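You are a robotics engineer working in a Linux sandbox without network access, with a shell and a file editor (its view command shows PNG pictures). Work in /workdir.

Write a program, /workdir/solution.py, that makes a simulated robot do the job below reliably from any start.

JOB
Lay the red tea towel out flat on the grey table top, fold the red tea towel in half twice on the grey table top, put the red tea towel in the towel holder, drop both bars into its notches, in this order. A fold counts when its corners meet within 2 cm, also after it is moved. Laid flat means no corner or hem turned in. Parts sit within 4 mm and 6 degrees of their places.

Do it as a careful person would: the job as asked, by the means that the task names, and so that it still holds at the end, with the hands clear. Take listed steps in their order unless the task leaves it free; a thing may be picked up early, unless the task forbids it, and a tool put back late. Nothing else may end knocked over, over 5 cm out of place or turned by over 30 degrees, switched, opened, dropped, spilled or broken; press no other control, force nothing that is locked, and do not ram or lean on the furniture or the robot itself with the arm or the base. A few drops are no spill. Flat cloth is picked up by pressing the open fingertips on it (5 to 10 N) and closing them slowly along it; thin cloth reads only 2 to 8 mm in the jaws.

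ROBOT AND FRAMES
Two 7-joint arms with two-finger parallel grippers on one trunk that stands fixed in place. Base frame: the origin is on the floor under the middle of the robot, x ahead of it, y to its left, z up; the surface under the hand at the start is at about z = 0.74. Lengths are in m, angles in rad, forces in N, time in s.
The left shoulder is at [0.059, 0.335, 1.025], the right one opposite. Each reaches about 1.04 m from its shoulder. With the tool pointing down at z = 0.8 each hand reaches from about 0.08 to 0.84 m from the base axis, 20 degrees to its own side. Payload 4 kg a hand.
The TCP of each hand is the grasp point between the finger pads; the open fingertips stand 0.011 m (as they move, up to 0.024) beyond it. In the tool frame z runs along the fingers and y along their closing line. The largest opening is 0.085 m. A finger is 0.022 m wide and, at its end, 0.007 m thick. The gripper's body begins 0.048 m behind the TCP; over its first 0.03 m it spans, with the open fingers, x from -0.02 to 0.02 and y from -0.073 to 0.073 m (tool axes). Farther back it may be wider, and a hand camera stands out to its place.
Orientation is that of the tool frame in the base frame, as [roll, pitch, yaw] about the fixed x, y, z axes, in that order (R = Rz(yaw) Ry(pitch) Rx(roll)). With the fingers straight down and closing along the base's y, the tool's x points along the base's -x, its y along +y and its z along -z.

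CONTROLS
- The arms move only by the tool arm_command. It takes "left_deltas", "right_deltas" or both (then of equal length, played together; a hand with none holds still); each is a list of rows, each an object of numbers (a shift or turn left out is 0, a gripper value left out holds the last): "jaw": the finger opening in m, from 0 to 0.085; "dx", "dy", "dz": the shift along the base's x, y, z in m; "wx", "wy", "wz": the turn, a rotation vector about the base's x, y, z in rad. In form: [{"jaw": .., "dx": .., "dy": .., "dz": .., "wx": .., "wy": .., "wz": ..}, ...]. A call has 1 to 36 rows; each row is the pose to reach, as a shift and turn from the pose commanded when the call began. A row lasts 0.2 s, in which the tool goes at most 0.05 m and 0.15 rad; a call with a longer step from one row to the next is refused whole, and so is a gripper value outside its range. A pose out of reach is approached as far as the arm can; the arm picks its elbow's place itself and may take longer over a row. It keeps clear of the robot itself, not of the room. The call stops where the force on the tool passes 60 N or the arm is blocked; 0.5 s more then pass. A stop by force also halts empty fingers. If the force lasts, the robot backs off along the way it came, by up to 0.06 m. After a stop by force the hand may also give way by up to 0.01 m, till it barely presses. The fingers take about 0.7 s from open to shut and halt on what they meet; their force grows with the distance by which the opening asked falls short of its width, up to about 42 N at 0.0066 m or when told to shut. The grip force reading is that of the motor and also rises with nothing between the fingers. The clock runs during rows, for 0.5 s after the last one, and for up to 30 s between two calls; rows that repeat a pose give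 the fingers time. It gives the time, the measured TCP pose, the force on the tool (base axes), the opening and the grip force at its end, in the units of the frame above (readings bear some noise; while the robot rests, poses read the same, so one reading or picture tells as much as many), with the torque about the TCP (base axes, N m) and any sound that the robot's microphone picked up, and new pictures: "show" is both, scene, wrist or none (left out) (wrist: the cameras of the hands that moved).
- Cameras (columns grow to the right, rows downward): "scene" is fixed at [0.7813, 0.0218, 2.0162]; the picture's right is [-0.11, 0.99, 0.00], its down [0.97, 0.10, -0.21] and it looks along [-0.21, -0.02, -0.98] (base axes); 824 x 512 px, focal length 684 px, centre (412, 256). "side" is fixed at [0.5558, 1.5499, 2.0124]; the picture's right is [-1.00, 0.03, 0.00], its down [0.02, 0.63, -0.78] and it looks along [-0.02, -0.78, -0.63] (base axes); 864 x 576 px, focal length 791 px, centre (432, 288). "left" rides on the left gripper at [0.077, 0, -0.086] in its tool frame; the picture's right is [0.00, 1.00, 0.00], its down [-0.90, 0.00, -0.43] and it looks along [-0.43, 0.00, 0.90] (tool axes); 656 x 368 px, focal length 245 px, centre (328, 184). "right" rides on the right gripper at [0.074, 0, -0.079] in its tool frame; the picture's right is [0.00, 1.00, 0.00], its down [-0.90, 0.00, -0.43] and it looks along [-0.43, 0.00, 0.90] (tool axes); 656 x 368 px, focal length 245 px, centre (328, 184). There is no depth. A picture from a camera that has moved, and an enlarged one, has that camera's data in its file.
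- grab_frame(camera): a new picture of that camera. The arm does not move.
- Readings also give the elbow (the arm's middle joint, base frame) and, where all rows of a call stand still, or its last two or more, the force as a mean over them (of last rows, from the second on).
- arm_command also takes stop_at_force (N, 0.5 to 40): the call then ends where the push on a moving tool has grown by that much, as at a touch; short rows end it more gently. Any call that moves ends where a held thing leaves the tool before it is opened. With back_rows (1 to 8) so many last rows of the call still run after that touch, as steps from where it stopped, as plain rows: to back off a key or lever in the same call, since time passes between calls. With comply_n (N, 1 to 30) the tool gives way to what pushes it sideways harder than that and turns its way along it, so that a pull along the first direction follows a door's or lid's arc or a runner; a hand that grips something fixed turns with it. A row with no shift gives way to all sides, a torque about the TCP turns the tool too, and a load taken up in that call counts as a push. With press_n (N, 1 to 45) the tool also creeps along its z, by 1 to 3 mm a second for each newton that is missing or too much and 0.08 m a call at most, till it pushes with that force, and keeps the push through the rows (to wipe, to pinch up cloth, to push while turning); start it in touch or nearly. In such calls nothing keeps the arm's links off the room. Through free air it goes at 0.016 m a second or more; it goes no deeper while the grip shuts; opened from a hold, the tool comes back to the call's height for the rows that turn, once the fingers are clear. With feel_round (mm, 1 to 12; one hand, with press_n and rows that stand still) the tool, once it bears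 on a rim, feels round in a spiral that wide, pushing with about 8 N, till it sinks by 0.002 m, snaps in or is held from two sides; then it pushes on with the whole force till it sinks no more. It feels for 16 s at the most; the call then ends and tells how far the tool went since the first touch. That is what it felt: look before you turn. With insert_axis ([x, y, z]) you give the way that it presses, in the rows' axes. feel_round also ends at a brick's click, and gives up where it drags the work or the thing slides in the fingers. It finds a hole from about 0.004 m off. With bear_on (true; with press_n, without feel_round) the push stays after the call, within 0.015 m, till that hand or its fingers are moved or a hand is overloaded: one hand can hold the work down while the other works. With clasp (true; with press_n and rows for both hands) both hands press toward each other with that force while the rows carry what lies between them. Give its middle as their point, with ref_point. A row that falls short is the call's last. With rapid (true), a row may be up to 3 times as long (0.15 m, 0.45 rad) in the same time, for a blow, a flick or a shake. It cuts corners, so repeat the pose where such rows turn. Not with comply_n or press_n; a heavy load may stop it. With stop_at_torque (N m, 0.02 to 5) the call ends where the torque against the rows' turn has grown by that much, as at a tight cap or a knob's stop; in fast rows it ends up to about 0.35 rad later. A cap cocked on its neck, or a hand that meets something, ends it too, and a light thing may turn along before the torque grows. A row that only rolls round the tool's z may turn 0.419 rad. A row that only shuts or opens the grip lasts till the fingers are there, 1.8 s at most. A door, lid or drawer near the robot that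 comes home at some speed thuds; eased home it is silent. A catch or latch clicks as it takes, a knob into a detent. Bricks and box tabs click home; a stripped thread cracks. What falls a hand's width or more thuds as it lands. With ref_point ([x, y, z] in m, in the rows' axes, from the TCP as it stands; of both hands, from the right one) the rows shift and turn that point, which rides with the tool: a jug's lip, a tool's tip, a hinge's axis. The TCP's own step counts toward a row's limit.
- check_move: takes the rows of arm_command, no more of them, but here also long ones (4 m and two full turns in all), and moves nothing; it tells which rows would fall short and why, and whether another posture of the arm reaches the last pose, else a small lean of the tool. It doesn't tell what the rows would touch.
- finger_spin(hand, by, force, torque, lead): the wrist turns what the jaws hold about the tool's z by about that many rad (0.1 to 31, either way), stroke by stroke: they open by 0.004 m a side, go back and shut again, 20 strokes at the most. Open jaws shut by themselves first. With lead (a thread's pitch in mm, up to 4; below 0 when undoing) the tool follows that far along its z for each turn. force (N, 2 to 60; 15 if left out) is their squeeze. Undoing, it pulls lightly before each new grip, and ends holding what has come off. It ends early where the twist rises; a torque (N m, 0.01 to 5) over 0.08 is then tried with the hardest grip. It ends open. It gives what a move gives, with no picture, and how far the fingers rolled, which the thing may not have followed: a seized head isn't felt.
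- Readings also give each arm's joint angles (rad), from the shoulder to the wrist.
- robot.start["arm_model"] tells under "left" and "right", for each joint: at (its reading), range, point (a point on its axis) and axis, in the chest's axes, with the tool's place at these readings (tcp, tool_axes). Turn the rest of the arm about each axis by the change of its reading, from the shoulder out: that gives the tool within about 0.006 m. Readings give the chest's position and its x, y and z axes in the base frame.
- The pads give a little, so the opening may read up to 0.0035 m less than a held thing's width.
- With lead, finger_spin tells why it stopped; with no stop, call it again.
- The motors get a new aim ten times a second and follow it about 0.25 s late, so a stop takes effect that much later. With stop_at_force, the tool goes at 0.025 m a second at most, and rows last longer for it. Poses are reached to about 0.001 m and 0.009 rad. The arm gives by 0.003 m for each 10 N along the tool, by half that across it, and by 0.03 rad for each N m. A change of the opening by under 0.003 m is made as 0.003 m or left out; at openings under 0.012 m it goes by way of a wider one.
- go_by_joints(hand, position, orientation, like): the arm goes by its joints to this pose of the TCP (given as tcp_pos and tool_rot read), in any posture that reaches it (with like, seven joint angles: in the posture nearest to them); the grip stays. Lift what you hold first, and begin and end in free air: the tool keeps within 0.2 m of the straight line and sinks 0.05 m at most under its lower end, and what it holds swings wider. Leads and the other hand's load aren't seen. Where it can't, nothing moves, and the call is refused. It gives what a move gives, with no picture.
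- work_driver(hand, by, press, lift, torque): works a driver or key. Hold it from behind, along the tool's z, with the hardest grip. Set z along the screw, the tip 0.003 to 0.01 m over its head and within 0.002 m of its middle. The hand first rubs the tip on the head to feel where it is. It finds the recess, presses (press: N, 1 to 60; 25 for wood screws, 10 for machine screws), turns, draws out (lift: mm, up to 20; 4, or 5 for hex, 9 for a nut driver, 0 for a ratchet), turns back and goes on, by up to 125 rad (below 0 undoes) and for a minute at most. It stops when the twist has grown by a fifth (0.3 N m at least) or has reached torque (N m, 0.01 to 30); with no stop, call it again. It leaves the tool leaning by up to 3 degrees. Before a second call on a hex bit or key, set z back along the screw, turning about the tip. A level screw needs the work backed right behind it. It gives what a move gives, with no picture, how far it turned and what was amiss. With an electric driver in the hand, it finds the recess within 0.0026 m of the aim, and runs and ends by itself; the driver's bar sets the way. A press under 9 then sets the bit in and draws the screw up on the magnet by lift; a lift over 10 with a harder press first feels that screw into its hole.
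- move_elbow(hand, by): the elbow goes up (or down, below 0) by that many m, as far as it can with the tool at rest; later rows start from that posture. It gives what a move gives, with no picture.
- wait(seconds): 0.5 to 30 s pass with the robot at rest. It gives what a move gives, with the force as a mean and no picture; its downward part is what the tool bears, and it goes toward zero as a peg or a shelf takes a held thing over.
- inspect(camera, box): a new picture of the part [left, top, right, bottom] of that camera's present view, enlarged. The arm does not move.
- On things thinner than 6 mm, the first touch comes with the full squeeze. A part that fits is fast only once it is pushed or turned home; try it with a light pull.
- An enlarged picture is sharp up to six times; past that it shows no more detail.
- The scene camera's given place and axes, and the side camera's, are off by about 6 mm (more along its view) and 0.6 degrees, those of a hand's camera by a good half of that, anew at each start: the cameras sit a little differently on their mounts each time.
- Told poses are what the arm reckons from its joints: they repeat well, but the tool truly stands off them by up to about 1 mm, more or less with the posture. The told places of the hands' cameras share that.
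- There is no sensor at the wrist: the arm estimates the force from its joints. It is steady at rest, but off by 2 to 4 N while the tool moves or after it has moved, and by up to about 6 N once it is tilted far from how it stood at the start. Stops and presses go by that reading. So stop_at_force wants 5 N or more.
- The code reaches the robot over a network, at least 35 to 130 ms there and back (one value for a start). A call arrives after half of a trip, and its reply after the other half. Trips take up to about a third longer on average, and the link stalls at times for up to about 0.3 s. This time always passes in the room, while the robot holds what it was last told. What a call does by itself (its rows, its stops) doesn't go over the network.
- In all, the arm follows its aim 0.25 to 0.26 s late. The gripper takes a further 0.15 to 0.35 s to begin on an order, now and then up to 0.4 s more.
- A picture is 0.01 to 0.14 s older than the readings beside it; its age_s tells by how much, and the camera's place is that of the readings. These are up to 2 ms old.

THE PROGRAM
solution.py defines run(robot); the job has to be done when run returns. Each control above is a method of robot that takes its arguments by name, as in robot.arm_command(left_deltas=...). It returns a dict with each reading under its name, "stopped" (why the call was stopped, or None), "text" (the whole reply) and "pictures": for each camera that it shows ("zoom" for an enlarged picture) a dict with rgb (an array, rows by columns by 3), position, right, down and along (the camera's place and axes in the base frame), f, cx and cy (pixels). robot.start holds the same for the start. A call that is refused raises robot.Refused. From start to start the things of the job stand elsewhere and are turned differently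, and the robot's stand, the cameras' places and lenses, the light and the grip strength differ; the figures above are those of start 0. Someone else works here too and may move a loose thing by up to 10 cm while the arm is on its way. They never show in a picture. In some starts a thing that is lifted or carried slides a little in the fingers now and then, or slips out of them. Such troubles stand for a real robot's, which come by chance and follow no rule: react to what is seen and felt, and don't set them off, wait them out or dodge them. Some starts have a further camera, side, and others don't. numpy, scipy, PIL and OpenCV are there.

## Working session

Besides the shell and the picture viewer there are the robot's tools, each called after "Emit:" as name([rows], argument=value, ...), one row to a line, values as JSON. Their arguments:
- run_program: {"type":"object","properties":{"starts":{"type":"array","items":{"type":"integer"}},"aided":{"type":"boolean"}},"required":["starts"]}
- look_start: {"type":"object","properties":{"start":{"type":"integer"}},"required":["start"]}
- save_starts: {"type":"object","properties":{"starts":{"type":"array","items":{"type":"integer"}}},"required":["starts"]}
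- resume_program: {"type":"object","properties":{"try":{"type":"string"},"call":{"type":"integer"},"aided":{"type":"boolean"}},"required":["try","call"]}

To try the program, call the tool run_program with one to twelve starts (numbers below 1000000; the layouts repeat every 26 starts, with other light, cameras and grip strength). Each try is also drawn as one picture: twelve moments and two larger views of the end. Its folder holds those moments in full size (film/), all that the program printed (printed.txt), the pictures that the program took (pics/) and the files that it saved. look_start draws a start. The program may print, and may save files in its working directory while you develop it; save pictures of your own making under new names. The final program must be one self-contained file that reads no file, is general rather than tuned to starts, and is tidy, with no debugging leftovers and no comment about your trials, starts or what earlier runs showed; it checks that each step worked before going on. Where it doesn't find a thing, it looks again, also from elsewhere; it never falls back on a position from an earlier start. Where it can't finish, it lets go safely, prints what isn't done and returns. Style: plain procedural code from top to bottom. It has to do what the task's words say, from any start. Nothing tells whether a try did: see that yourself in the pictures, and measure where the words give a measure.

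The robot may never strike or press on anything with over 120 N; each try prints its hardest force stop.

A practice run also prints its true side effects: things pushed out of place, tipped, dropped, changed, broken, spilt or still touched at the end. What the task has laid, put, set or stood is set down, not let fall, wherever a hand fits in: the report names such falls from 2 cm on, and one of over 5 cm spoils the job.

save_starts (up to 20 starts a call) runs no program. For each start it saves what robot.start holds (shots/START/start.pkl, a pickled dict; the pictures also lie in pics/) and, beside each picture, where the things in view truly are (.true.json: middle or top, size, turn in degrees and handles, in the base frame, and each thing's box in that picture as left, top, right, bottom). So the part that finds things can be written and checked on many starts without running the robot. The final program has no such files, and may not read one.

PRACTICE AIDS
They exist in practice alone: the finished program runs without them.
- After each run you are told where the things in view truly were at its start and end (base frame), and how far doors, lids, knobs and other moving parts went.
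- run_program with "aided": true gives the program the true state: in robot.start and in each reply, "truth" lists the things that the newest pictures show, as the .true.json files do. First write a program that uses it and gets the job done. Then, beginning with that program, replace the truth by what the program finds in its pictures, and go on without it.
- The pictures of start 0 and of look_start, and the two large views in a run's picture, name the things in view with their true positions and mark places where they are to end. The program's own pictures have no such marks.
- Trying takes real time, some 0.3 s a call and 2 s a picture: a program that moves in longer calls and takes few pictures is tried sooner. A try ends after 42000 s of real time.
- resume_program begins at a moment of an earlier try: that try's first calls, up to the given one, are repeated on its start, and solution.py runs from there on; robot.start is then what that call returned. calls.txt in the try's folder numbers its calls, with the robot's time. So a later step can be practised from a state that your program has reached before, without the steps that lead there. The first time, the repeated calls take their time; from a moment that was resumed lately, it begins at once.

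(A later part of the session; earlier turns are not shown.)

```bash
cd /workdir; cat cloth.py
```

```text
# ---------------------------------------------------------------- handling cloth

def finger_short(jaw):
    """How far the open fingertips stay behind the place of the shut ones."""
    return 0.013 * (jaw / 0.085) ** 2.3


def level_lean(hand, xy, yaw):
    """A lean about the closing line that reaches xy, so that both fingertips meet the table together."""
    return reach_lean(hand, at(xy, 0.0), way=along(yaw), most=0.5)


def side_yaw(hand):
    """The yaw at which the hand's camera stands toward the other hand."""
    return math.pi - SIDE[hand] * math.pi / 2


def zone_view(pics, height=0.002):
    table = S["table"]
    return cloth_view(pics, np.array([table["near"] - 0.03, table["middle"] - 0.42]), np.array([table["far"], table["left"] + 0.03]), height)


def survey_pictures(x=None):
    """Looks at the free part of the table with both hands' cameras."""
    table = S["table"]
    x = table["front"] + 0.13 if x is None else x
    return list(look({h: {**over(h, np.array([x, table["middle"] + SIDE[h] * 0.16]), side_yaw(h), 0.47), "jaw": 0.085} for h in HANDS}).values())


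def survey():
    pics = survey_pictures()
    view = zone_view(pics)
    show("survey", view, find_tips(view) if view else (), pics=pics); st("survey")
    if view is None:
        raise Retry("the towel is not seen")
    return {**view, "pics": pics}


def close_look(aims):
    """Looks closely at a tip with each hand, (tip, yaw) for each, and gives the tips as seen from there."""
    pics = look({h: {**over(h, t["point"] + 0.02 * t["inward"], yaw, 0.225, 0.24), "jaw": 0.07} for h, (t, yaw) in aims.items()})
    found = {}
    for hand, (tip, _) in aims.items():
        view = cloth_view([pics[hand]], tip["point"] - 0.14, tip["point"] + 0.14)
        tips = find_tips(view) if view else []
        show("close" + hand[0], view, tips, pics=[pics[hand]])
        tips = [t for t in tips if norm(t["point"] - tip["point"]) < 0.035 and t["inward"] @ tip["inward"] > 0.5]
        if tips:
            found[hand] = min(tips, key=lambda t: norm(t["point"] - tip["point"]))
        elif view is not None and np.min(np.linalg.norm(view["outline"][view["free"]] - tip["point"], axis=1), initial=1.0) < 0.012:
            found[hand] = tip
        else:
            raise Retry("the towel is not where it was")
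    return found


def find_mount(pics, xy):
    """The shift and turn of a hand's camera at which its pictures of the spread towel round xy agree best."""
    x, y = np.meshgrid(*(np.arange(c - 0.18, c + 0.18, 0.003) for c in xy), indexing="ij")
    grid = np.stack([x, y, np.full_like(x, TOP + 0.002)], -1)
    doubt, fix = np.array([0.004, 0.004, 0.012, 0.006, 0.006, 0.006]), np.zeros(6)

    def misfit(fix, blur, shown=None):
        rgb, seen = map(np.array, zip(*(sample(remounted(pic, fix * doubt), grid) for pic in pics)))
        shown = ndimage.binary_erosion(seen, np.ones((1, 4 * blur + 1, 4 * blur + 1))) if shown is None else shown
        red = ndimage.gaussian_filter(np.log((rgb[..., 0] + 6) / (rgb[..., 1] + 6)), (0, blur, blur))
        return (red - (red * shown).sum(0) / np.maximum(shown.sum(0), 1))[shown], shown

    for blur in (4, 4, 4, 3, 3, 2, 2, 1, 1, 1, 1):
        error, shown = misfit(fix, blur)
        slopes = np.array([(misfit(fix + 0.1 * step, blur, shown)[0] - error) / 0.1 for step in np.eye(6)])
        weighted = slopes / (error.var() + error ** 2) / (60 * blur ** 2)
        fix = fix - np.linalg.solve(weighted @ slopes.T + np.eye(6), weighted @ error + fix)
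    log("mount", (fix * doubt).round(4).tolist(), float(error.std()))
    return fix * doubt if np.abs(fix).max() < 4 else np.zeros(6)


def calibrate(view):
    """Finds how the hands' cameras sit on their mounts, from pictures of the spread towel at several yaws and heights."""
    spots = {h: view["middle"] + [0.0, SIDE[h] * 0.16] for h in HANDS}
    shots = [look({h: over(h, spots[h], side_yaw(h) + SIDE[h] * by, height, 0.2) for h in HANDS})
             for by, height in ((0.0, 0.26), (math.pi / 2, 0.3), (math.pi, 0.26), (math.pi, 0.44), (math.pi / 2, 0.44))]
    pickle.dump((shots, view["pics"], spots), open("calib.pkl", "wb"))
    S["mount"] = {h: find_mount([shot[h] for shot in shots] + [pic], spots[h]) for h, pic in zip(HANDS, view["pics"])}
    S["calibrated"] = True


def edge_from(view, origin, way, band=0.03):
    """How far the outline lies from origin along way."""
    line = view["outline"] - origin
    far = line @ way
    far = far[(np.abs(line @ across(way)) < band) & (far > 0)]
    return float(np.median(far)) if len(far) else 0.0


def outline_box(view, way):
    """The rectangle that fits the outline, its length about along way, and how far the outline falls short of it or spills over it."""
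    angle = math.radians(cv2.minAreaRect(view["outline"].astype(np.float32))[2])
    way, middle = along(heading(way) + wrap(angle - heading(way), math.pi / 2)), view["middle"]
    for _ in range(3):
        ahead, behind = (edge_from(view, middle, s * way, 0.06) for s in (1, -1))
        length, middle = ahead + behind, middle + way * (ahead - behind) / 2
        cuts = [middle + s * way * 0.33 * length for s in (1, -1)]
        sides = np.array([[edge_from(view, cut, s * across(way), 0.12 * length) for s in (1, -1)] for cut in cuts])
        cuts = [cut + across(way) * (left - right) / 2 for cut, (left, right) in zip(cuts, sides)]
        middle, way, breadth = np.mean(cuts, 0), unit(cuts[0] - cuts[1]), sides.sum() / 2
    own = (view["outline"] - middle) @ np.array([way, across(way)]).T
    out = np.max(np.abs(own) - [length / 2, breadth / 2], axis=1)
    blunt = [np.min(np.linalg.norm(own - [u * length / 2, v * breadth / 2], axis=1)) for u in (-1, 1) for v in (-1, 1)]
    box = {"view": view, "middle": middle, "way": way, "length": length, "breadth": breadth, "short": max(-out.min(), 0.7 * max(blunt)), "spill": out.max(),
           "blunt": max(blunt)}
    log("box", middle, round(math.degrees(heading(way)), 1), *(round(float(box[k]), 4) for k in ("length", "breadth", "short", "spill")), np.array(blunt), np.ptp(own, axis=0), "free", float(view["free"].mean()))
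    return box


def measure(view, height):
    """Looks at both ends of the spread towel from close above; gives the rectangle that fits it."""
    box = outline_box(view, [0.0, 1.0])
    by = heading(box["way"]) - math.pi / 2
    pics = look({h: over(h, box["middle"] + SIDE[h] * box["way"] * 0.2, side_yaw(h) + by, 0.27, 0.2) for h in HANDS})
    pics = view["pics"] + list(pics.values())
    view = zone_view(pics, height)
    if view is None:
        raise Retry("the towel is not where it was")
    show("measure", view, pics=pics); log("gaps", gaps())
    return outline_box(view, box["way"])


def pinch(jobs):
    """Presses open fingers down, the outer one just off the cloth's edge, and shuts them while the inner one stays.
    A job is (edge, inward, depth, yaw)."""
    goals, paths = {}, {}
    for hand, (edge, inward, depth, yaw) in jobs.items():
        gap = depth + 0.012
        closing = across(along(yaw)) * np.sign(across(along(yaw)) @ inward)
        xy = edge + inward * depth - closing * gap / 2
        lean = level_lean(hand, xy, yaw)
        lean = reach_lean(hand, at(xy, 0.0)) if lean is None else lean
        if lean is None:
            raise Retry("the towel is out of reach")
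        low = 0.007 - finger_short(gap) + 0.011 * math.sin(norm(lean))
        goals[hand] = [{"tip": at(xy, 0.06), "yaw": yaw, "lean": lean, "jaw": gap}, {"tip": at(xy, 0.018)}, {"tip": at(xy, low)}]
        paths[hand] = [{"jaw": gap * k, "shift": np.r_[closing * gap * (1 - k) / 2, 0.0]} for k in [1.0] * 5 + list(np.linspace(1, 0, 8)[1:]) + [0.0]]
    move(goals, speed=0.18)
    play({h: [{**S[h], "jaw": row["jaw"], "tip": S[h]["tip"] + row["shift"]} for row in path] for h, path in paths.items()}, press_n=7)
    st("shut")
    return all(width(hand) > FIRM for hand in jobs)


def check_hold(*hands):
    for hand in hands:
        if not holds(hand):
            raise Retry("the %s hand is empty" % hand)


def let_go(hands=HANDS, jaw=0.04):
    """Opens the hands where they are and lifts them clear."""
    move({h: [{"jaw": jaw}, {}, {}, {}, {"tip": at(S[h]["tip"], max(0.1, S[h]["tip"][2] - TOP))}] for h in hands})


def put_down():
    """Draws whatever cloth still hangs from the hands well onto the table, and lets go."""
    hands = [h for h in HANDS if holds(h) and S[h]["tip"][2] > TOP + 0.05]
    if len(hands) == 1:
        hand, table = hands[0], S["table"]
        move({OTHER[hand]: [{"jaw": 0.04}, {"tip": S[OTHER[hand]]["tip"] + [0.0, -SIDE[hand] * 0.1, 0.08]}, park(OTHER[hand], table["middle"])]})
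        move({hand: [{"tip": at([table["front"] + x, table["middle"]], z), "lean": (0.0, 0.0)} for x, z in ((0.1, 0.55), (0.2, 0.2), (0.3, 0.04))]})
    elif hands:
        shift = at([S["table"]["front"] + 0.25, S["table"]["middle"]], 0.04) - (S["left"]["tip"] + S["right"]["tip"]) / 2
        move({h: [{"tip": S[h]["tip"] + shift * [0.5, 1.0, 0.0]}, {"tip": S[h]["tip"] + shift}] for h in HANDS})
    let_go()


def recover():
    """Puts down what is held; arms that have got into an awkward posture first go back to the one they began in."""
    for _ in range(2):
        try:
            put_down()
            if all(abs(joints_of(hand)[2]) < 1.3 for hand in HANDS):
                return
        except Retry as why:
            log("   recover:", str(why)[:70])
        go_home()


def pull_taut(most):
    """Draws the hands apart along y until the cloth pulls; gives the span."""
    span = abs(S["left"]["tip"][1] - S["right"]["tip"][1])
    if most > span:
        move({h: {"tip": S[h]["tip"] + [0.0, SIDE[h] * (most - span) / 2, 0.0]} for h in HANDS}, speed=0.025, stop_at_force=5)
    check_hold(*HANDS)
    return norm(tip_of("left") - tip_of("right"))


def pair(x, height, span, y=None, **more):
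    """Goals for two hands that hold a line along y."""
    y = S["table"]["middle"] if y is None else y
    return {h: {"tip": at([x, y + SIDE[h] * span / 2], height), **more} for h in HANDS}


def together(*pairs):
    return {h: [p[h] for p in pairs] for h in HANDS}


def tip_yaw(hand, tip):
    """The yaw that pinches a tip so that the cloth will face the other hand at yaw pi, and how far reach turns it aside."""
    middle = heading(at(tip["point"], 0.0) - SHOULDER[hand]) + math.pi
    for by in sorted(np.arange(-3.1, 3.11, 0.1), key=abs):
        yaw = middle + wrap(heading(tip["inward"]) - SIDE[hand] * math.pi / 2 + by - middle)
        if abs(yaw - middle) < math.pi - 0.25 and level_lean(hand, tip["point"], yaw) is not None:
            return yaw, abs(by)
    return middle, math.pi


def take_tip(hand, tip):
    """Pinches a tip of the towel along its middle line."""
    for depth in (0.04, 0.046, 0.052):
        tip = close_look({hand: (tip, tip_yaw(hand, tip)[0])})[hand]
        if pinch({hand: (tip["point"], tip["inward"], depth, tip_yaw(hand, tip)[0])}):
            return
        log("weak tip")
        let_go([hand])
    raise Retry("a tip of the towel cannot be pinched")


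def park(hand, y):
    """The goal where a hand waits while the other one works round y."""
    y = SIDE[hand] * max(SIDE[hand] * y + 0.33, 0.1)
    return {"tip": at([S["table"]["front"] + 0.02, y], 0.25), "lean": (0.0, 0.0), "yaw": math.pi}


def draw_in(span, length, end, low=0.01, y=None):
    """Lets the held cloth hang beyond the table's near edge and draws it in over that edge, until the hands are at x = end."""
    near = S["table"]["near"]
    legs = [pair(x, z, span, y) for x, z in ((near - 0.04, length + 0.04), (near - 0.04, max(0.08, length - 0.13)), (near + 0.04, 0.065),
                                               (near + 0.13, max(low, 0.028)), (end - 0.01, max(low, 0.016)), (end, low))]
    for leg in legs:
        for hand in HANDS:
            leg[hand]["lean"] = (0.0, 0.0)
    move(together(*legs[:2]), speed=0.2); st("over")
    check_hold(*HANDS)
    move(together(*legs[2:]), speed=0.17)
    check_hold(*HANDS); st("laid")


def take_lowest(holder):
    """Hangs the towel from one hand, draws it in over the table's edge and takes its free end with the other hand."""
    near, middle = S["table"]["near"], S["table"]["middle"]
    taker, side = OTHER[holder], SIDE[holder]
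    y = np.clip(0.0, middle - 0.15, middle + 0.15)
    move({holder: [{"tip": at(S[holder]["tip"], 0.2), "lean": (0.0, 0.0)}, {"tip": at([near + 0.12, y], 0.6), "yaw": side_yaw(holder)}],
          taker: park(taker, y)})
    check_hold(holder); st("hang")
    move({holder: [{"tip": at([max(near - 0.07, 0.19), y], height)} for height in (0.6, 0.4)]}, speed=0.2); st("over")
    spot = np.array([near + 0.12, y + side * 0.03])
    reply = move({holder: [{"tip": at([near + 0.1, y + side * 0.03], 0.3)}, {"tip": at([near + 0.43, y + side * 0.15], 0.3)}, {}],
                  taker: [{}, {"yaw": side_yaw(holder), "jaw": 0.06}, over(taker, spot, side_yaw(holder), 0.307)]}, speed=0.2, show="wrist")
    check_hold(holder); st("strip")
    view = zone_view([reply["pictures"][taker]])
    tips = find_tips(view) if view else []
    show("strip", view, tips, pics=[reply["pictures"][taker]])
    if not tips:
        raise Retry("no free end")
    take_tip(taker, max(tips, key=lambda t: norm(t["point"] - S[holder]["tip"][:2]) + 0.04 * t["clean"]))


def stretch(lifter, height, slack, most):
    """Raises both hands with the cloth between them and pulls it taut; gives the span."""
    hang = pair(S["table"]["near"] + 0.08, height, slack, lean=(0.0, 0.0), yaw=math.pi)
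    move({lifter: [{"tip": at(S[lifter]["tip"], 0.08)}, hang[lifter]], OTHER[lifter]: [{}, hang[OTHER[lifter]]]})
    return pull_taut(most) - 0.007


def lay_diagonal(lifter):
    """Lays the towel down doubled along the line between the hands. Gives the hand at which the upper layer's long hem ends."""
    table = S["table"]
    span = stretch(lifter, 0.33, 0.4, 0.6)
    log("diagonal span", span); st("taut")
    end = max(table["near"] + 0.33, 0.62)
    draw_in(span, 0.29, end, 0.045, table["middle"] + 0.015)
    if span < 0.5:
        return None
    pics = [grab(hand) for hand in HANDS]
    view = zone_view(pics)
    spots = [np.array([end - x, table["middle"] + 0.015 + y]) for x in (0.06, 0.1) for y in (-0.1, -0.05, 0.0, 0.05, 0.1)]
    twist = sum(weave_match(view, spot, [0.0, 1.0]) for spot in spots) if view else 0j
    show("twist", view, marks=spots, pics=pics); log("twist", twist)
    return "left" if twist.imag < 0 else "right"


def hand_over(hand):
    """Sets one hand's end of the towel down and lifts that hand."""
    move({hand: {"tip": at(S[hand]["tip"][:2] - [0.0, SIDE[hand] * 0.025], 0.014)}}, speed=0.1)
    let_go([hand])


def take_peak(hand):
    """Takes the corner of the upper layer that lies on this hand's side; False if no flat corner is there."""
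    held = S[OTHER[hand]]["tip"][:2]
    spot = held + [-0.26, SIDE[hand] * 0.39]
    yaw = side_yaw(OTHER[hand])
    pic = look({hand: {**over(hand, spot, yaw, 0.357), "jaw": 0.07}})[hand]
    view = zone_view([pic])
    tips = find_tips(view) if view else []
    show("peak", view, tips, pics=[pic])
    tips = [t for t in tips if norm(t["point"] - spot) < 0.1 and t["angle"] < 2.0 and t["weave"] > 0.3]
    if tips:
        take_tip(hand, max(tips, key=lambda t: norm(t["point"] - held)))
    return bool(tips)


def open_out(view, tips):
    """Finds a diagonal by letting the towel hang, goes on from there to a long hem, and lays the towel down from that."""
    def merit(choice):
        hand, tip = choice
        return (0.5 * tip["clean"] + tip["plain"] - tip["bulk"] + 4 * norm(tip["point"] - view["middle"]) + 1.5 * tip["point"][0]
                - 0.7 * tip_yaw(hand, tip)[1] - norm(tip["point"] - SHOULDER[hand][:2]))

    holder, tip = max(((h, t) for h in HANDS for t in tips), key=merit)
    move({OTHER[holder]: park(OTHER[holder], tip["point"][1])})
    take_tip(holder, tip)
    for _ in range(3):
        take_lowest(holder)
        keeper = lay_diagonal(OTHER[holder])
        holder = keeper or OTHER[holder]
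        hand_over(OTHER[holder])
        if keeper and take_peak(OTHER[holder]):
            span = stretch(OTHER[holder], 0.39, 0.38, LONG)
            log("hem span", span); st("taut")
            draw_in(span, SHORT, S["table"]["front"] + SHORT - 0.015, 0.014)
            break
    let_go()


def long_hems(view, tips):
    """The pairs of corners, the left one first, that a straight long hem joins."""
    pairs = []
    for a, b in zip(tips, tips[1:] + tips[:1]):
        a, b = sorted((a, b), key=lambda t: -t["point"][1])
        way = unit(a["point"] - b["point"])
        hem = np.linspace(a["point"], b["point"], 12)
        straight = all(np.min(np.linalg.norm(view["outline"] - p, axis=1)) < 0.045 for p in hem)
        square = all(1.2 < t["angle"] < 2.05 and t["weave"] > 0.3 for t in (a, b))
        if straight and square and way[1] > 0.75 and LONG - 0.06 < norm(a["point"] - b["point"]) < LONG + 0.025:
            pairs.append((a, b))
    return pairs


def lay_from_hem(ends, deeper):
    """Takes a long hem by its corners, lets the towel hang from it, and draws it in over the table's edge."""
    way = unit(ends[0]["point"] - ends[1]["point"])
    inward = across(way) * np.sign(across(way) @ ends[0]["inward"])
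    yaws = {h: side_yaw(h) + heading(way) - math.pi / 2 for h in HANDS}
    tips = close_look({h: (t, yaws[h]) for h, t in zip(HANDS, ends)})
    if not pinch({h: (t["point"] - SIDE[h] * 0.014 * way, inward, 0.033 + deeper, yaws[h]) for h, t in tips.items()}):
        let_go()
        return False
    span = norm(S["left"]["tip"] - S["right"]["tip"])
    hang = pair(S["table"]["near"] + 0.08, SHORT + 0.04, span - 0.004)
    for hand in HANDS:
        hang[hand].update(yaw=side_yaw(hand), lean=(0.0, 0.0))
    move(together({h: {"tip": at(S[h]["tip"], 0.06)} for h in HANDS}, hang))
    check_hold(*HANDS)
    draw_in(span - 0.002, SHORT, S["table"]["front"] + SHORT - 0.02, 0.008)
    if inward[0] > 0:
        move({h: [{"jaw": 0.04, "tip": S[h]["tip"] + [0.018, 0.0, 0.0]}, {}, {}, {}, {"tip": S[h]["tip"] + [0.055, 0.0, 0.0]}] for h in HANDS}, speed=0.08)
    let_go()
    return True


def is_flat(box):
    return box["length"] > LONG - 0.016 and box["breadth"] > SHORT + 0.003 and max(box["short"], box["spill"], box["blunt"]) < 0.0105


def lay_flat():
    """Works on the towel until it lies flat with its long hems along y; gives the rectangle that fits it."""
    lays = misses = 0
    for _ in range(P["tries"]):
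        try:
            view = survey()
            spread = view["area"] / (LONG * SHORT)
            log("spread", spread)
            if spread > 0.8 and not S["calibrated"]:
                calibrate(view)
                continue
            if spread > 0.92 and lays >= 2 and is_flat(box := measure(view, 0.002)):
                return box
            tips = find_tips(view)
            hems = long_hems(view, tips)
            log("hems", [(a["point"].round(3).tolist(), b["point"].round(3).tolist()) for a, b in hems])
            if hems and misses < 3 and lays < (5 if spread > 0.8 else 1):
                laid = lay_from_hem(min(hems, key=lambda e: e[0]["point"][0] + e[1]["point"][0]), 0.004 * misses)
                lays, misses = (lays + 1, 0) if laid else (lays, misses + 1)
            else:
                lays = misses = 0
                open_out(view, tips)
        except Retry as why:
            log("again:", why)
            lays = 0
            recover()
    raise Trouble("the towel does not lie flat")
```

```bash
cd /workdir; cat main.py dev.py exp.py; cat find.py
```

```text
# ---------------------------------------------------------------- the job

def find_holder():
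    """Finds the holder roughly in the first pictures, or else in new ones with the hands moved aside."""
    pics = [S["now"]["pictures"][name] for name in ("scene", "right", "left")]
    for y in (0.45, 0.15, None):
        for pic in pics:
            if (pose := rough_holder(pic, *EVERYWHERE)) is not None:
                return pose
        if y is not None:
            pics = list(look({h: {"tip": at([0.4, SIDE[h] * y], 0.4), "yaw": math.pi} for h in HANDS}).values()) + [grab("scene")]
    raise Trouble("the holder is not found")


def table_edges(pics):
    x, y = S["holder"][:2]
    return np.array([table_edge(pics, (0.12, y + 0.26), (x - 0.1, y + 0.7), 0, 1),
                     table_edge(pics, (x - 0.2, y + 0.55), (x + 0.25, y + 1.0), 1, -1)], float)


def set_zone(near, left, right):
    S["wall"] = left - TABLE[1]
    S["table"] = {"near": near, "front": max(near + 0.035, 0.37), "far": near + TABLE[0], "left": left, "right": right,
                  "middle": max((left + right) / 2, right + LONG / 2 + 0.025)}


def find_zone(scene):
    """Finds the table's near and left edges and the room that holder and bars leave; an edge counts once two looks agree on it."""
    x, y = S["holder"][:2]
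    seen = [table_edges([scene])]
    near, left = np.where(np.isnan(seen[0]), (x - 0.3, y + 0.8), seen[0])
    set_zone(near, left, y + HOLDER[1] / 2)
    edges = np.full(2, np.nan)
    for step in (0.1, 0.03, 0.17, 0.0):
        seen.append(table_edges(survey_pictures(S["table"]["front"] + step)))
        edges = np.where(np.isnan(edges) & (np.abs(seen[-1] - seen[:-1]) < 0.035).any(0), seen[-1], edges)
        log("edges", seen[0], seen[-1])
        if not np.isnan(edges).any():
            break
    else:
        raise Trouble("the table's edges are not found")
    xy = S["holder"][:2] - [0.12, 0.0]
    pic = look({"right": over("right", xy, math.pi, 0.47)})["right"]
    pose = rough_holder(pic, xy - 0.4, xy + 0.4)
    S["holder"] = S["holder"] if pose is None else pose
    ends = [bar[1] + abs(math.sin(bar[2])) * BAR / 2 for bar in rough_bars(pic, xy - 0.4, xy + 0.4)]
    set_zone(*edges, max([p[1] for p in box_corners(S["holder"], HOLDER, 0.0)] + ends))
    log("zone", {k: round(float(v), 3) for k, v in S["table"].items()}, S["holder"], np.array(ends))


def stow_towel():
    """Lays the towel flat, folds it twice and puts it in the holder; whenever a check fails, it begins again."""
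    for _ in range(P["attempts"]):
        carried = False
        try:
            flat = lay_flat(); log("FLAT")
            length, breadth = flat["length"] / 2, flat["breadth"] / 2
            first_fold(flat); log("FOLD1")
            strip = measure(survey(), 0.004)
            check_shape(strip, flat["length"] + 0.001, breadth, P["slack1"], "first fold")
            loose = swing_over(strip); st("rough")
            check_shape(loose, length, breadth, 0.025, "second fold")
            middle = square_up(loose); log("FOLD2")
            down = along(see_holder()[0][2] - math.pi / 2)
            stack = see_stack("right", middle, down); st("stack")
            check_shape(stack, length, breadth, P["slack2"], "second fold")
            carried = True
            into_holder(stack); log("IN")
            check_in_holder(length, breadth)
            return
        except Retry as why:
            log("AGAIN:", str(why)[:70])
            if carried:
                let_go(["right"])
                fetch_back()
            recover()
    raise Trouble("the towel does not lie folded in the holder")
import time, pickle, os, re
T0=time.time()
START=int(re.search(r'start(\d+)',os.getcwd()).group(1)) if 'start' in os.getcwd() else -1
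def log(*a):
    with open('log.txt','a') as f: print(*[np.round(x,3).tolist() if isinstance(x,np.ndarray) else round(x,4) if isinstance(x,float) else x for x in a],file=f)
def begin(robot):
    S['robot']=robot; note(robot.start); S['arms']=robot.start['arm_model']
    for h in HANDS: read_hand(h)
    S['cams']=dict(robot.start.get('pictures') or {})
def cam(name):
    if name not in S['cams']:
        S['cams'][name]=note(S['robot'].grab_frame(camera=name))['pictures'][name]
    return S['cams'][name]
def thing(name,key=None):
    return [t for t in S['truth'] if t['name']==name and (key is None or key in t)]
def tc(): return np.array(thing('red tea towel')[0]['own_corners'])
def st(tag):
    n=S['now']; t=thing('red tea towel') if 'truth' in S else None
    log(f"[{tag}] t={n['time_s']} real={time.time()-T0:.0f}", *(f"{h[0]}:{np.round(tip_of(h),3).tolist()} y{math.degrees(S[h]['yaw']):.0f} w={n[h+'_width']} F={n[h+'_contact_force']}" for h in HANDS))
    if t and tag[0]!='_': log('      ',t[0]['own_corners'],t[0]['lies_open'],t[0]['top_z'], {k:v for k,v in t[0].items() if k not in ('name','centre','corners','top_z','own_corners','lies_open','box')} or '')
NS=[0]
def keep(tag,rgb):
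    NS[0]+=1; cv2.imwrite(f'v{NS[0]:02d}_{tag}.jpg',np.clip(rgb,0,255).astype(np.uint8)[...,::-1],[cv2.IMWRITE_JPEG_QUALITY,90])
def zoom(name,c,r,tag=None):
    if name=='side' and 'side' not in S['cams']: name='scene'
    pic=cam(name); u=project(pic,c); k=pic['f']*r/((np.array(c)-pic['position'])@pic['along']); h,w=pic['rgb'].shape[:2]
    b=[max(0,u[0]-k*w/h),max(0,u[1]-k),min(w,u[0]+k*w/h),min(h,u[1]+k)]
    try: p=note(S['robot'].inspect(camera=name,box=[int(x) for x in b]))['pictures']['zoom']
    except Exception as e: log('zoom failed',e); return None
    if tag: keep(tag,p['rgb'])
    return p
def snap(name,tag=None):
    p=note(S['robot'].grab_frame(camera=name))['pictures'][name]
    if tag: keep(tag,p['rgb'])
    return p
def draw(view,tips=(),marks=()):
    im=np.ascontiguousarray(np.clip(view['rgb'],0,255).astype(np.uint8)); im[~view['known']]//=3
    P=lambda p:tuple(int(round(x)) for x in ((np.asarray(p)[:2]-view['low'])/view['cell'])[::-1])
    for p,f in zip(view['outline'][::2],view['free'][::2]): cv2.circle(im,P(p),0,(0,255,0) if f else (255,0,255))
    for t in tips:
        for e in t['edges']: cv2.line(im,P(t['point']),P(t['point']+0.03*e),(0,0,255),1)
        cv2.putText(im,f"{math.degrees(t['angle']):.0f} b{t['blunt']*1000:.0f} w{t['weave']:.1f} {t['runs'][0]*100:.0f}/{t['runs'][1]*100:.0f}",(min(P(t['point'])[0],im.shape[1]-140),P(t['point'])[1]),0,0.45,(0,255,255) if t['clean'] else (255,255,0),1)
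    for m in marks: cv2.circle(im,P(m),4,(0,255,255),1)
    return im
def show(tag,view,tips=(),marks=(),pics=None):
    if view is None: log('no view',tag); return
    if 'truth' in S and thing('red tea towel'): marks=list(marks)+list(tc())
    keep(tag,draw(view,tips,marks))
    if pics: pickle.dump((pics,S.get('truth')),open(f'v{NS[0]:02d}_{tag}.pkl','wb'))
def jaws(h,tag):
    if not P.get('jaws'): return
    p=note(S['robot'].inspect(camera=h,box=[228,150,428,262]))['pictures']['zoom']; keep(tag+h[0],p['rgb'])
P=dict(tries=12,attempts=2,explicit=int(START in (3,13)),slack1=0.009,slack2=0.012,slack3=0.015,jaws=0)
def jw(h,tag): keep(tag,note(S['robot'].inspect(camera=h,box=[218,126,438,250]))['pictures']['zoom']['rgb'])
def set_table(tb):
    near=tb[0]-0.345; S['wall']=tb[1]-0.499
    S['table']=dict(right=tb[1]-0.134,near=near,far=tb[0]+0.345,left=tb[1]+0.499,middle=tb[1]+0.183,front=max(near+0.035,0.37))
def gaps():
    if 'truth' not in S or not thing('red tea towel'): return ''
    c=tc(); return np.round([norm(c[i]-c[j]) for i,j in ((0,1),(3,2),(0,3),(1,2),(0,2),(1,3))],3)
def truth_of(name):
    return [(t['centre'],t['yaw'],t.get('tilt')) for t in thing(name,'centre')] if 'truth' in S else ''
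def dump(tag,pic):
    pickle.dump((pic,S.get('truth')),open(f'v{NS[0]:02d}_{tag}.pkl','wb'))
def restore(robot,folder,jaws=None):
    import ast
    S['robot']=robot; note(robot.start); S['cams']={}; S['arms']=robot.start.get('arm_model') or pickle.load(open('/workdir/shots/13/start.pkl','rb'))['arm_model']
    for h in HANDS:
        read_hand(h); S[h]['jaw']=0.0 if width(h)<0.012 else None
    lines=open(f'/workdir/runs/{folder}/log.txt').read().split('\n')
    z=[l for l in lines if l.startswith('zone')][0]
    S['table']=ast.literal_eval(z[5:z.index('}')+1]); S['holder']=np.array(ast.literal_eval(z[z.index('}')+2:z.index(']')+1]))
    S['wall']=S['table']['left']-TABLE[1]
    m=[np.array(ast.literal_eval(l[6:l.index(']')+1])) for l in lines if l.startswith('mount')]
    if m: S['mount']=dict(zip(HANDS,m)); S['calibrated']=True
    with open('log.txt','a') as f:
        print(z,file=f)
        for l in lines:
            if l.startswith('mount'): print(l,file=f)
TR=[]
def trace(rows,options):
    n=S['now']; TR.append((rows,{k:v for k,v in options.items()},{k:v for k,v in n.items() if k.endswith(('angles','elbow','tcp_pos','tool_rot')) or k=='time_s'}))
    pickle.dump(TR,open('joints.pkl','wb'))
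def watch(hand,course):
    low,high=np.transpose(S['arms'][hand]['range']); room=np.minimum(course-low,high-course).min(0); w=wall_gap(hand,course)
    if room.min()<0.05 or w<0.03: log('   watch',hand,'joint',int(room.argmin())+1,float(room.min()),'wall',float(w))
def on_plane(pic, pixels, z):
    px = np.asarray(pixels, float)
    ray = pic["along"] + ((px[..., :1] - pic["cx"]) * pic["right"] + (px[..., 1:] - pic["cy"]) * pic["down"]) / pic["f"]
    return pic["position"] + ray * (z - pic["position"][2]) / ray[..., 2:]
def saved_view(folder):
    import glob
    pics,_=pickle.load(open(sorted(glob.glob(f'/workdir/runs/{folder}/v*_measure.pkl'))[-1],'rb')); return zone_view(pics,0.004)
def jz(h,tag): keep(tag,note(S['robot'].inspect(camera=h,box=[258,150,398,229]))['pictures']['zoom']['rgb'])
def tryit(f,*a,**k):
    try: return f(*a,**k)
    except Retry as e: log('RETRY',str(e)[:70])
def next_variant():
    q=open('/workdir/queue.txt').read().strip().split('\n'); open('/workdir/queue.txt','w').write('\n'.join(q[1:])+'\n')
    log('VARIANT',q[0]); P.update(eval('dict('+q[0]+')'))
# ---------------------------------------------------------------- finding the table, the holder and the bars

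def ramp(values, zero, one):
    return np.clip((values - zero) / (one - zero), 0.0, 1.0)


def looks_like(rgb, shown):
    """How much each place looks like the table, the holder's pale wood and a bar's dark wood, from 0 to 1."""
    red, yellow, light = tints(rgb, shown)
    return {"table": ramp(np.hypot(red, yellow), 0.13, 0.07) * ramp(np.abs(light), 0.7, 0.45),
            "holder": ramp(yellow, 0.08, 0.42) * ramp(red, 0.8, 0.6),
            "bar": ramp(red, 0.1, 0.3) * ramp(red, 0.95, 0.75) * ramp(light, -0.05, -0.3) * ramp(yellow - 0.5 * red, 0.25, 0.15)}


def table_edge(pics, low, high, axis, sign):
    """Where between low and high the grey top begins (sign 1) or ends (sign -1) along x (axis 0) or y (axis 1); None if not seen."""
    cell, steps, seen = 0.002, 0.0, 0.0
    for pic in pics:
        rgb, shown = from_above(pic, low, high, 0.0, cell)
        if shown.sum() > 500:
            rgb = cv2.blur(rgb, (7, 1) if axis == 0 else (1, 7))
            grey, plain = looks_like(rgb, shown)["table"] > 0.3, tints(rgb, shown)[0] < 0.4
            tone, grey, plain, shown = (np.moveaxis(a, axis, 0)[::-sign] for a in (np.log(rgb + 6.0), grey, plain, shown))
            shown = ndimage.binary_erosion(shown[:-4] & shown[4:], np.ones((1, 9)))
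            change = np.minimum(np.linalg.norm(tone[4:] - tone[:-4], axis=2), 0.15)
            steps, seen = steps + (change * (shown & grey[:-4] & plain[4:])).sum(1), seen + shown.sum(1)
    rows = np.arange(low[axis], high[axis], cell)[::-sign][2:-2]
    step = steps / np.maximum(seen, 100) * np.ones(len(rows))
    sharp = np.flatnonzero(step > max(0.05, 0.7 * step.max()))
    return float(np.mean(rows[sharp[sharp < sharp[0] + 5]])) if len(sharp) else None


def best_match(pic, kind, low, high, height, shape, ring, angles):
    """Candidates (score, x, y, angle), the best first, for a filled rectangle of that kind with a clear ring round it."""
    cell = 0.004
    rgb, shown = from_above(pic, low, high, height, cell)
    likeness = looks_like(cv2.GaussianBlur(rgb, (0, 0), 0.5), shown)[kind].astype(np.float32)
    field = np.where(shown, likeness - 0.5, 0.0).astype(np.float32)
    reach = np.arange(-(k := int(norm(shape) / 2 / cell) + 8), k + 1) * cell
    x, y = np.meshgrid(reach, reach, indexing="ij")
    scores = []
    for angle in angles:
        out = np.maximum(np.abs(x * math.cos(angle) + y * math.sin(angle)) - shape[0] / 2, np.abs(y * math.cos(angle) - x * math.sin(angle)) - shape[1] / 2)
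        inside, outside = (out < 0) & (out > -0.012), (out > 0.004) & (out < 0.004 + ring)
        scores.append(cv2.filter2D(field, -1, (inside / inside.sum() - outside / outside.sum()).astype(np.float32), borderType=cv2.BORDER_CONSTANT))
    score, turned = np.max(scores, 0), np.argmax(scores, 0)
    peaks = np.argwhere((score == ndimage.maximum_filter(score, 7)) & (score > 0.3))
    return sorted(((score[i, j], low[0] + i * cell, low[1] + j * cell, angles[turned[i, j]]) for i, j in peaks), reverse=True)


def placed(pose, points):
    """Points given in a thing's own axes, in the base frame."""
    return pose[:2] + np.outer(points[:, 0], along(pose[2])) + np.outer(points[:, 1], across(along(pose[2])))


def fit_edges(pic, kind, pose, model):
    """Refines a pose (x, y, angle, height of the foot) by edge points (u, v, top, bottom, outward u, outward v); None if they don't fit."""
    pose, model, eye = np.array(pose, float), np.array(model, float), np.array(pic["position"])
    rgb, shown = from_above(pic, pose[:2] - 0.3, pose[:2] + 0.3, 0.0, 0.004)
    for reach in (0.021, 0.006, 0.003):
        steps = np.arange(-reach - 0.003, reach + 0.0031, 0.00025)
        points, normals = placed(pose, model), placed(np.r_[0.0, 0.0, pose[2]], model[:, 4:])
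        z = TOP + np.where(np.sum((eye[:2] - points) * normals, 1) < 0, model[:, 2], model[:, 3])
        xy = points[:, None] + steps[:, None] * normals[:, None]
        colours, free = sample(pic, np.dstack([xy, np.broadcast_to(z[:, None] + pose[3], xy.shape[:2])]))
        like = looks_like(np.vstack([colours.reshape(-1, 3), rgb[shown]]), np.r_[np.zeros(free.size, bool), np.ones(shown.sum(), bool)])
        like = like[kind][:free.size].reshape(free.shape)
        slope = np.abs(ndimage.gaussian_filter1d(colours[..., 0] - colours[..., 2], 3, axis=1, order=1, mode="nearest"))
        edge = (slope / (np.median(slope.max(1)) + 1e-6))[:, 12:-12] * ramp(like[:, :-24] - like[:, 24:], 0.1, 0.4)
        edge *= free[:, :-24] & free[:, 24:]
        good = edge.max(1) > 0.35
        if min(np.sum(good & (model[:, 4:] @ side > 0.5)) for side in ((1, 0), (-1, 0), (0, 1), (0, -1))) < 3:
            return None
        rays = ((points + steps[12:-12][edge.argmax(1)][:, None] * normals - eye[:2]) / (eye[2] - z - pose[3])[:, None])[good]

        def misfit(p):
            return np.sum((eye[:2] + rays * (eye[2] - z[good] - p[3])[:, None] - placed(p, model[good])) * normals[good], 1)

        fit = optimize.least_squares(misfit, pose, loss="soft_l1" if reach > 0.01 else "cauchy", f_scale=0.0006)
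        pose = fit.x
    S["fit"] = (kind, int(good.sum()), len(good), round(float(np.median(np.abs(fit.fun))), 5))
    return pose if np.median(np.abs(fit.fun)) < 0.0012 and good.mean() > 0.35 else None


def rough_holder(pic, low, high):
    """The holder's pose (x, y, angle of its short sides, 0), or None."""
    found = best_match(pic, "holder", low, high, RIM, HOLDER, 0.016, np.radians(np.arange(-45, 46, 3)))
    return np.r_[found[0][1:], 0.0] if found else None


def exact_holder(pic, pose):
    clear = [v for v in np.linspace(-0.156, 0.156, 53) if abs(abs(v) - NOTCH_AT - 0.003) > 0.032]
    model = [(s * HOLDER[0] / 2, v, RIM, 0.0, s, 0) for s in (-1, 1) for v in clear]
    model += [(u, s * HOLDER[1] / 2, RIM, 0.0, 0, s) for s in (-1, 1) for u in np.linspace(-0.11, 0.11, 25)]
    return fit_edges(pic, "holder", pose, model)


def rough_bars(pic, low, high):
    """The poses (x, y, angle, height of the foot) of the bars that the picture shows, the plainest first."""
    found, bars = [], []
    for foot in (0.0, 0.02, NOTCH_FLOOR - 0.004, 0.055):
        matches = best_match(pic, "bar", low, high, foot + CAP / 2, (BAR, SHAFT), 0.008, np.radians(np.arange(-88, 91, 2)))
        found += [(*match, foot) for match in matches]
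    for score, *pose in sorted(found, reverse=True):
        if score > 0.42 and all(abs((pose[:2] - b[:2]) @ across(along(b[2]))) > 0.025 or abs(wrap(pose[2] - b[2], math.pi)) > 0.4 for b in bars):
            bars.append(np.array(pose))
    return bars[:2]


def exact_bar(pic, pose):
    model = [(u, s * SHAFT / 2, (CAP + SHAFT) / 2, (CAP - SHAFT) / 2, 0, s) for s in (-1, 1) for u in np.linspace(-0.105, 0.105, 12)]
    model += [(s * BAR / 2, v, CAP - 0.001, 0.001, s, 0) for s in (-1, 1) for v in np.linspace(-0.007, 0.007, 10)]
    return fit_edges(pic, "bar", pose, model)
```

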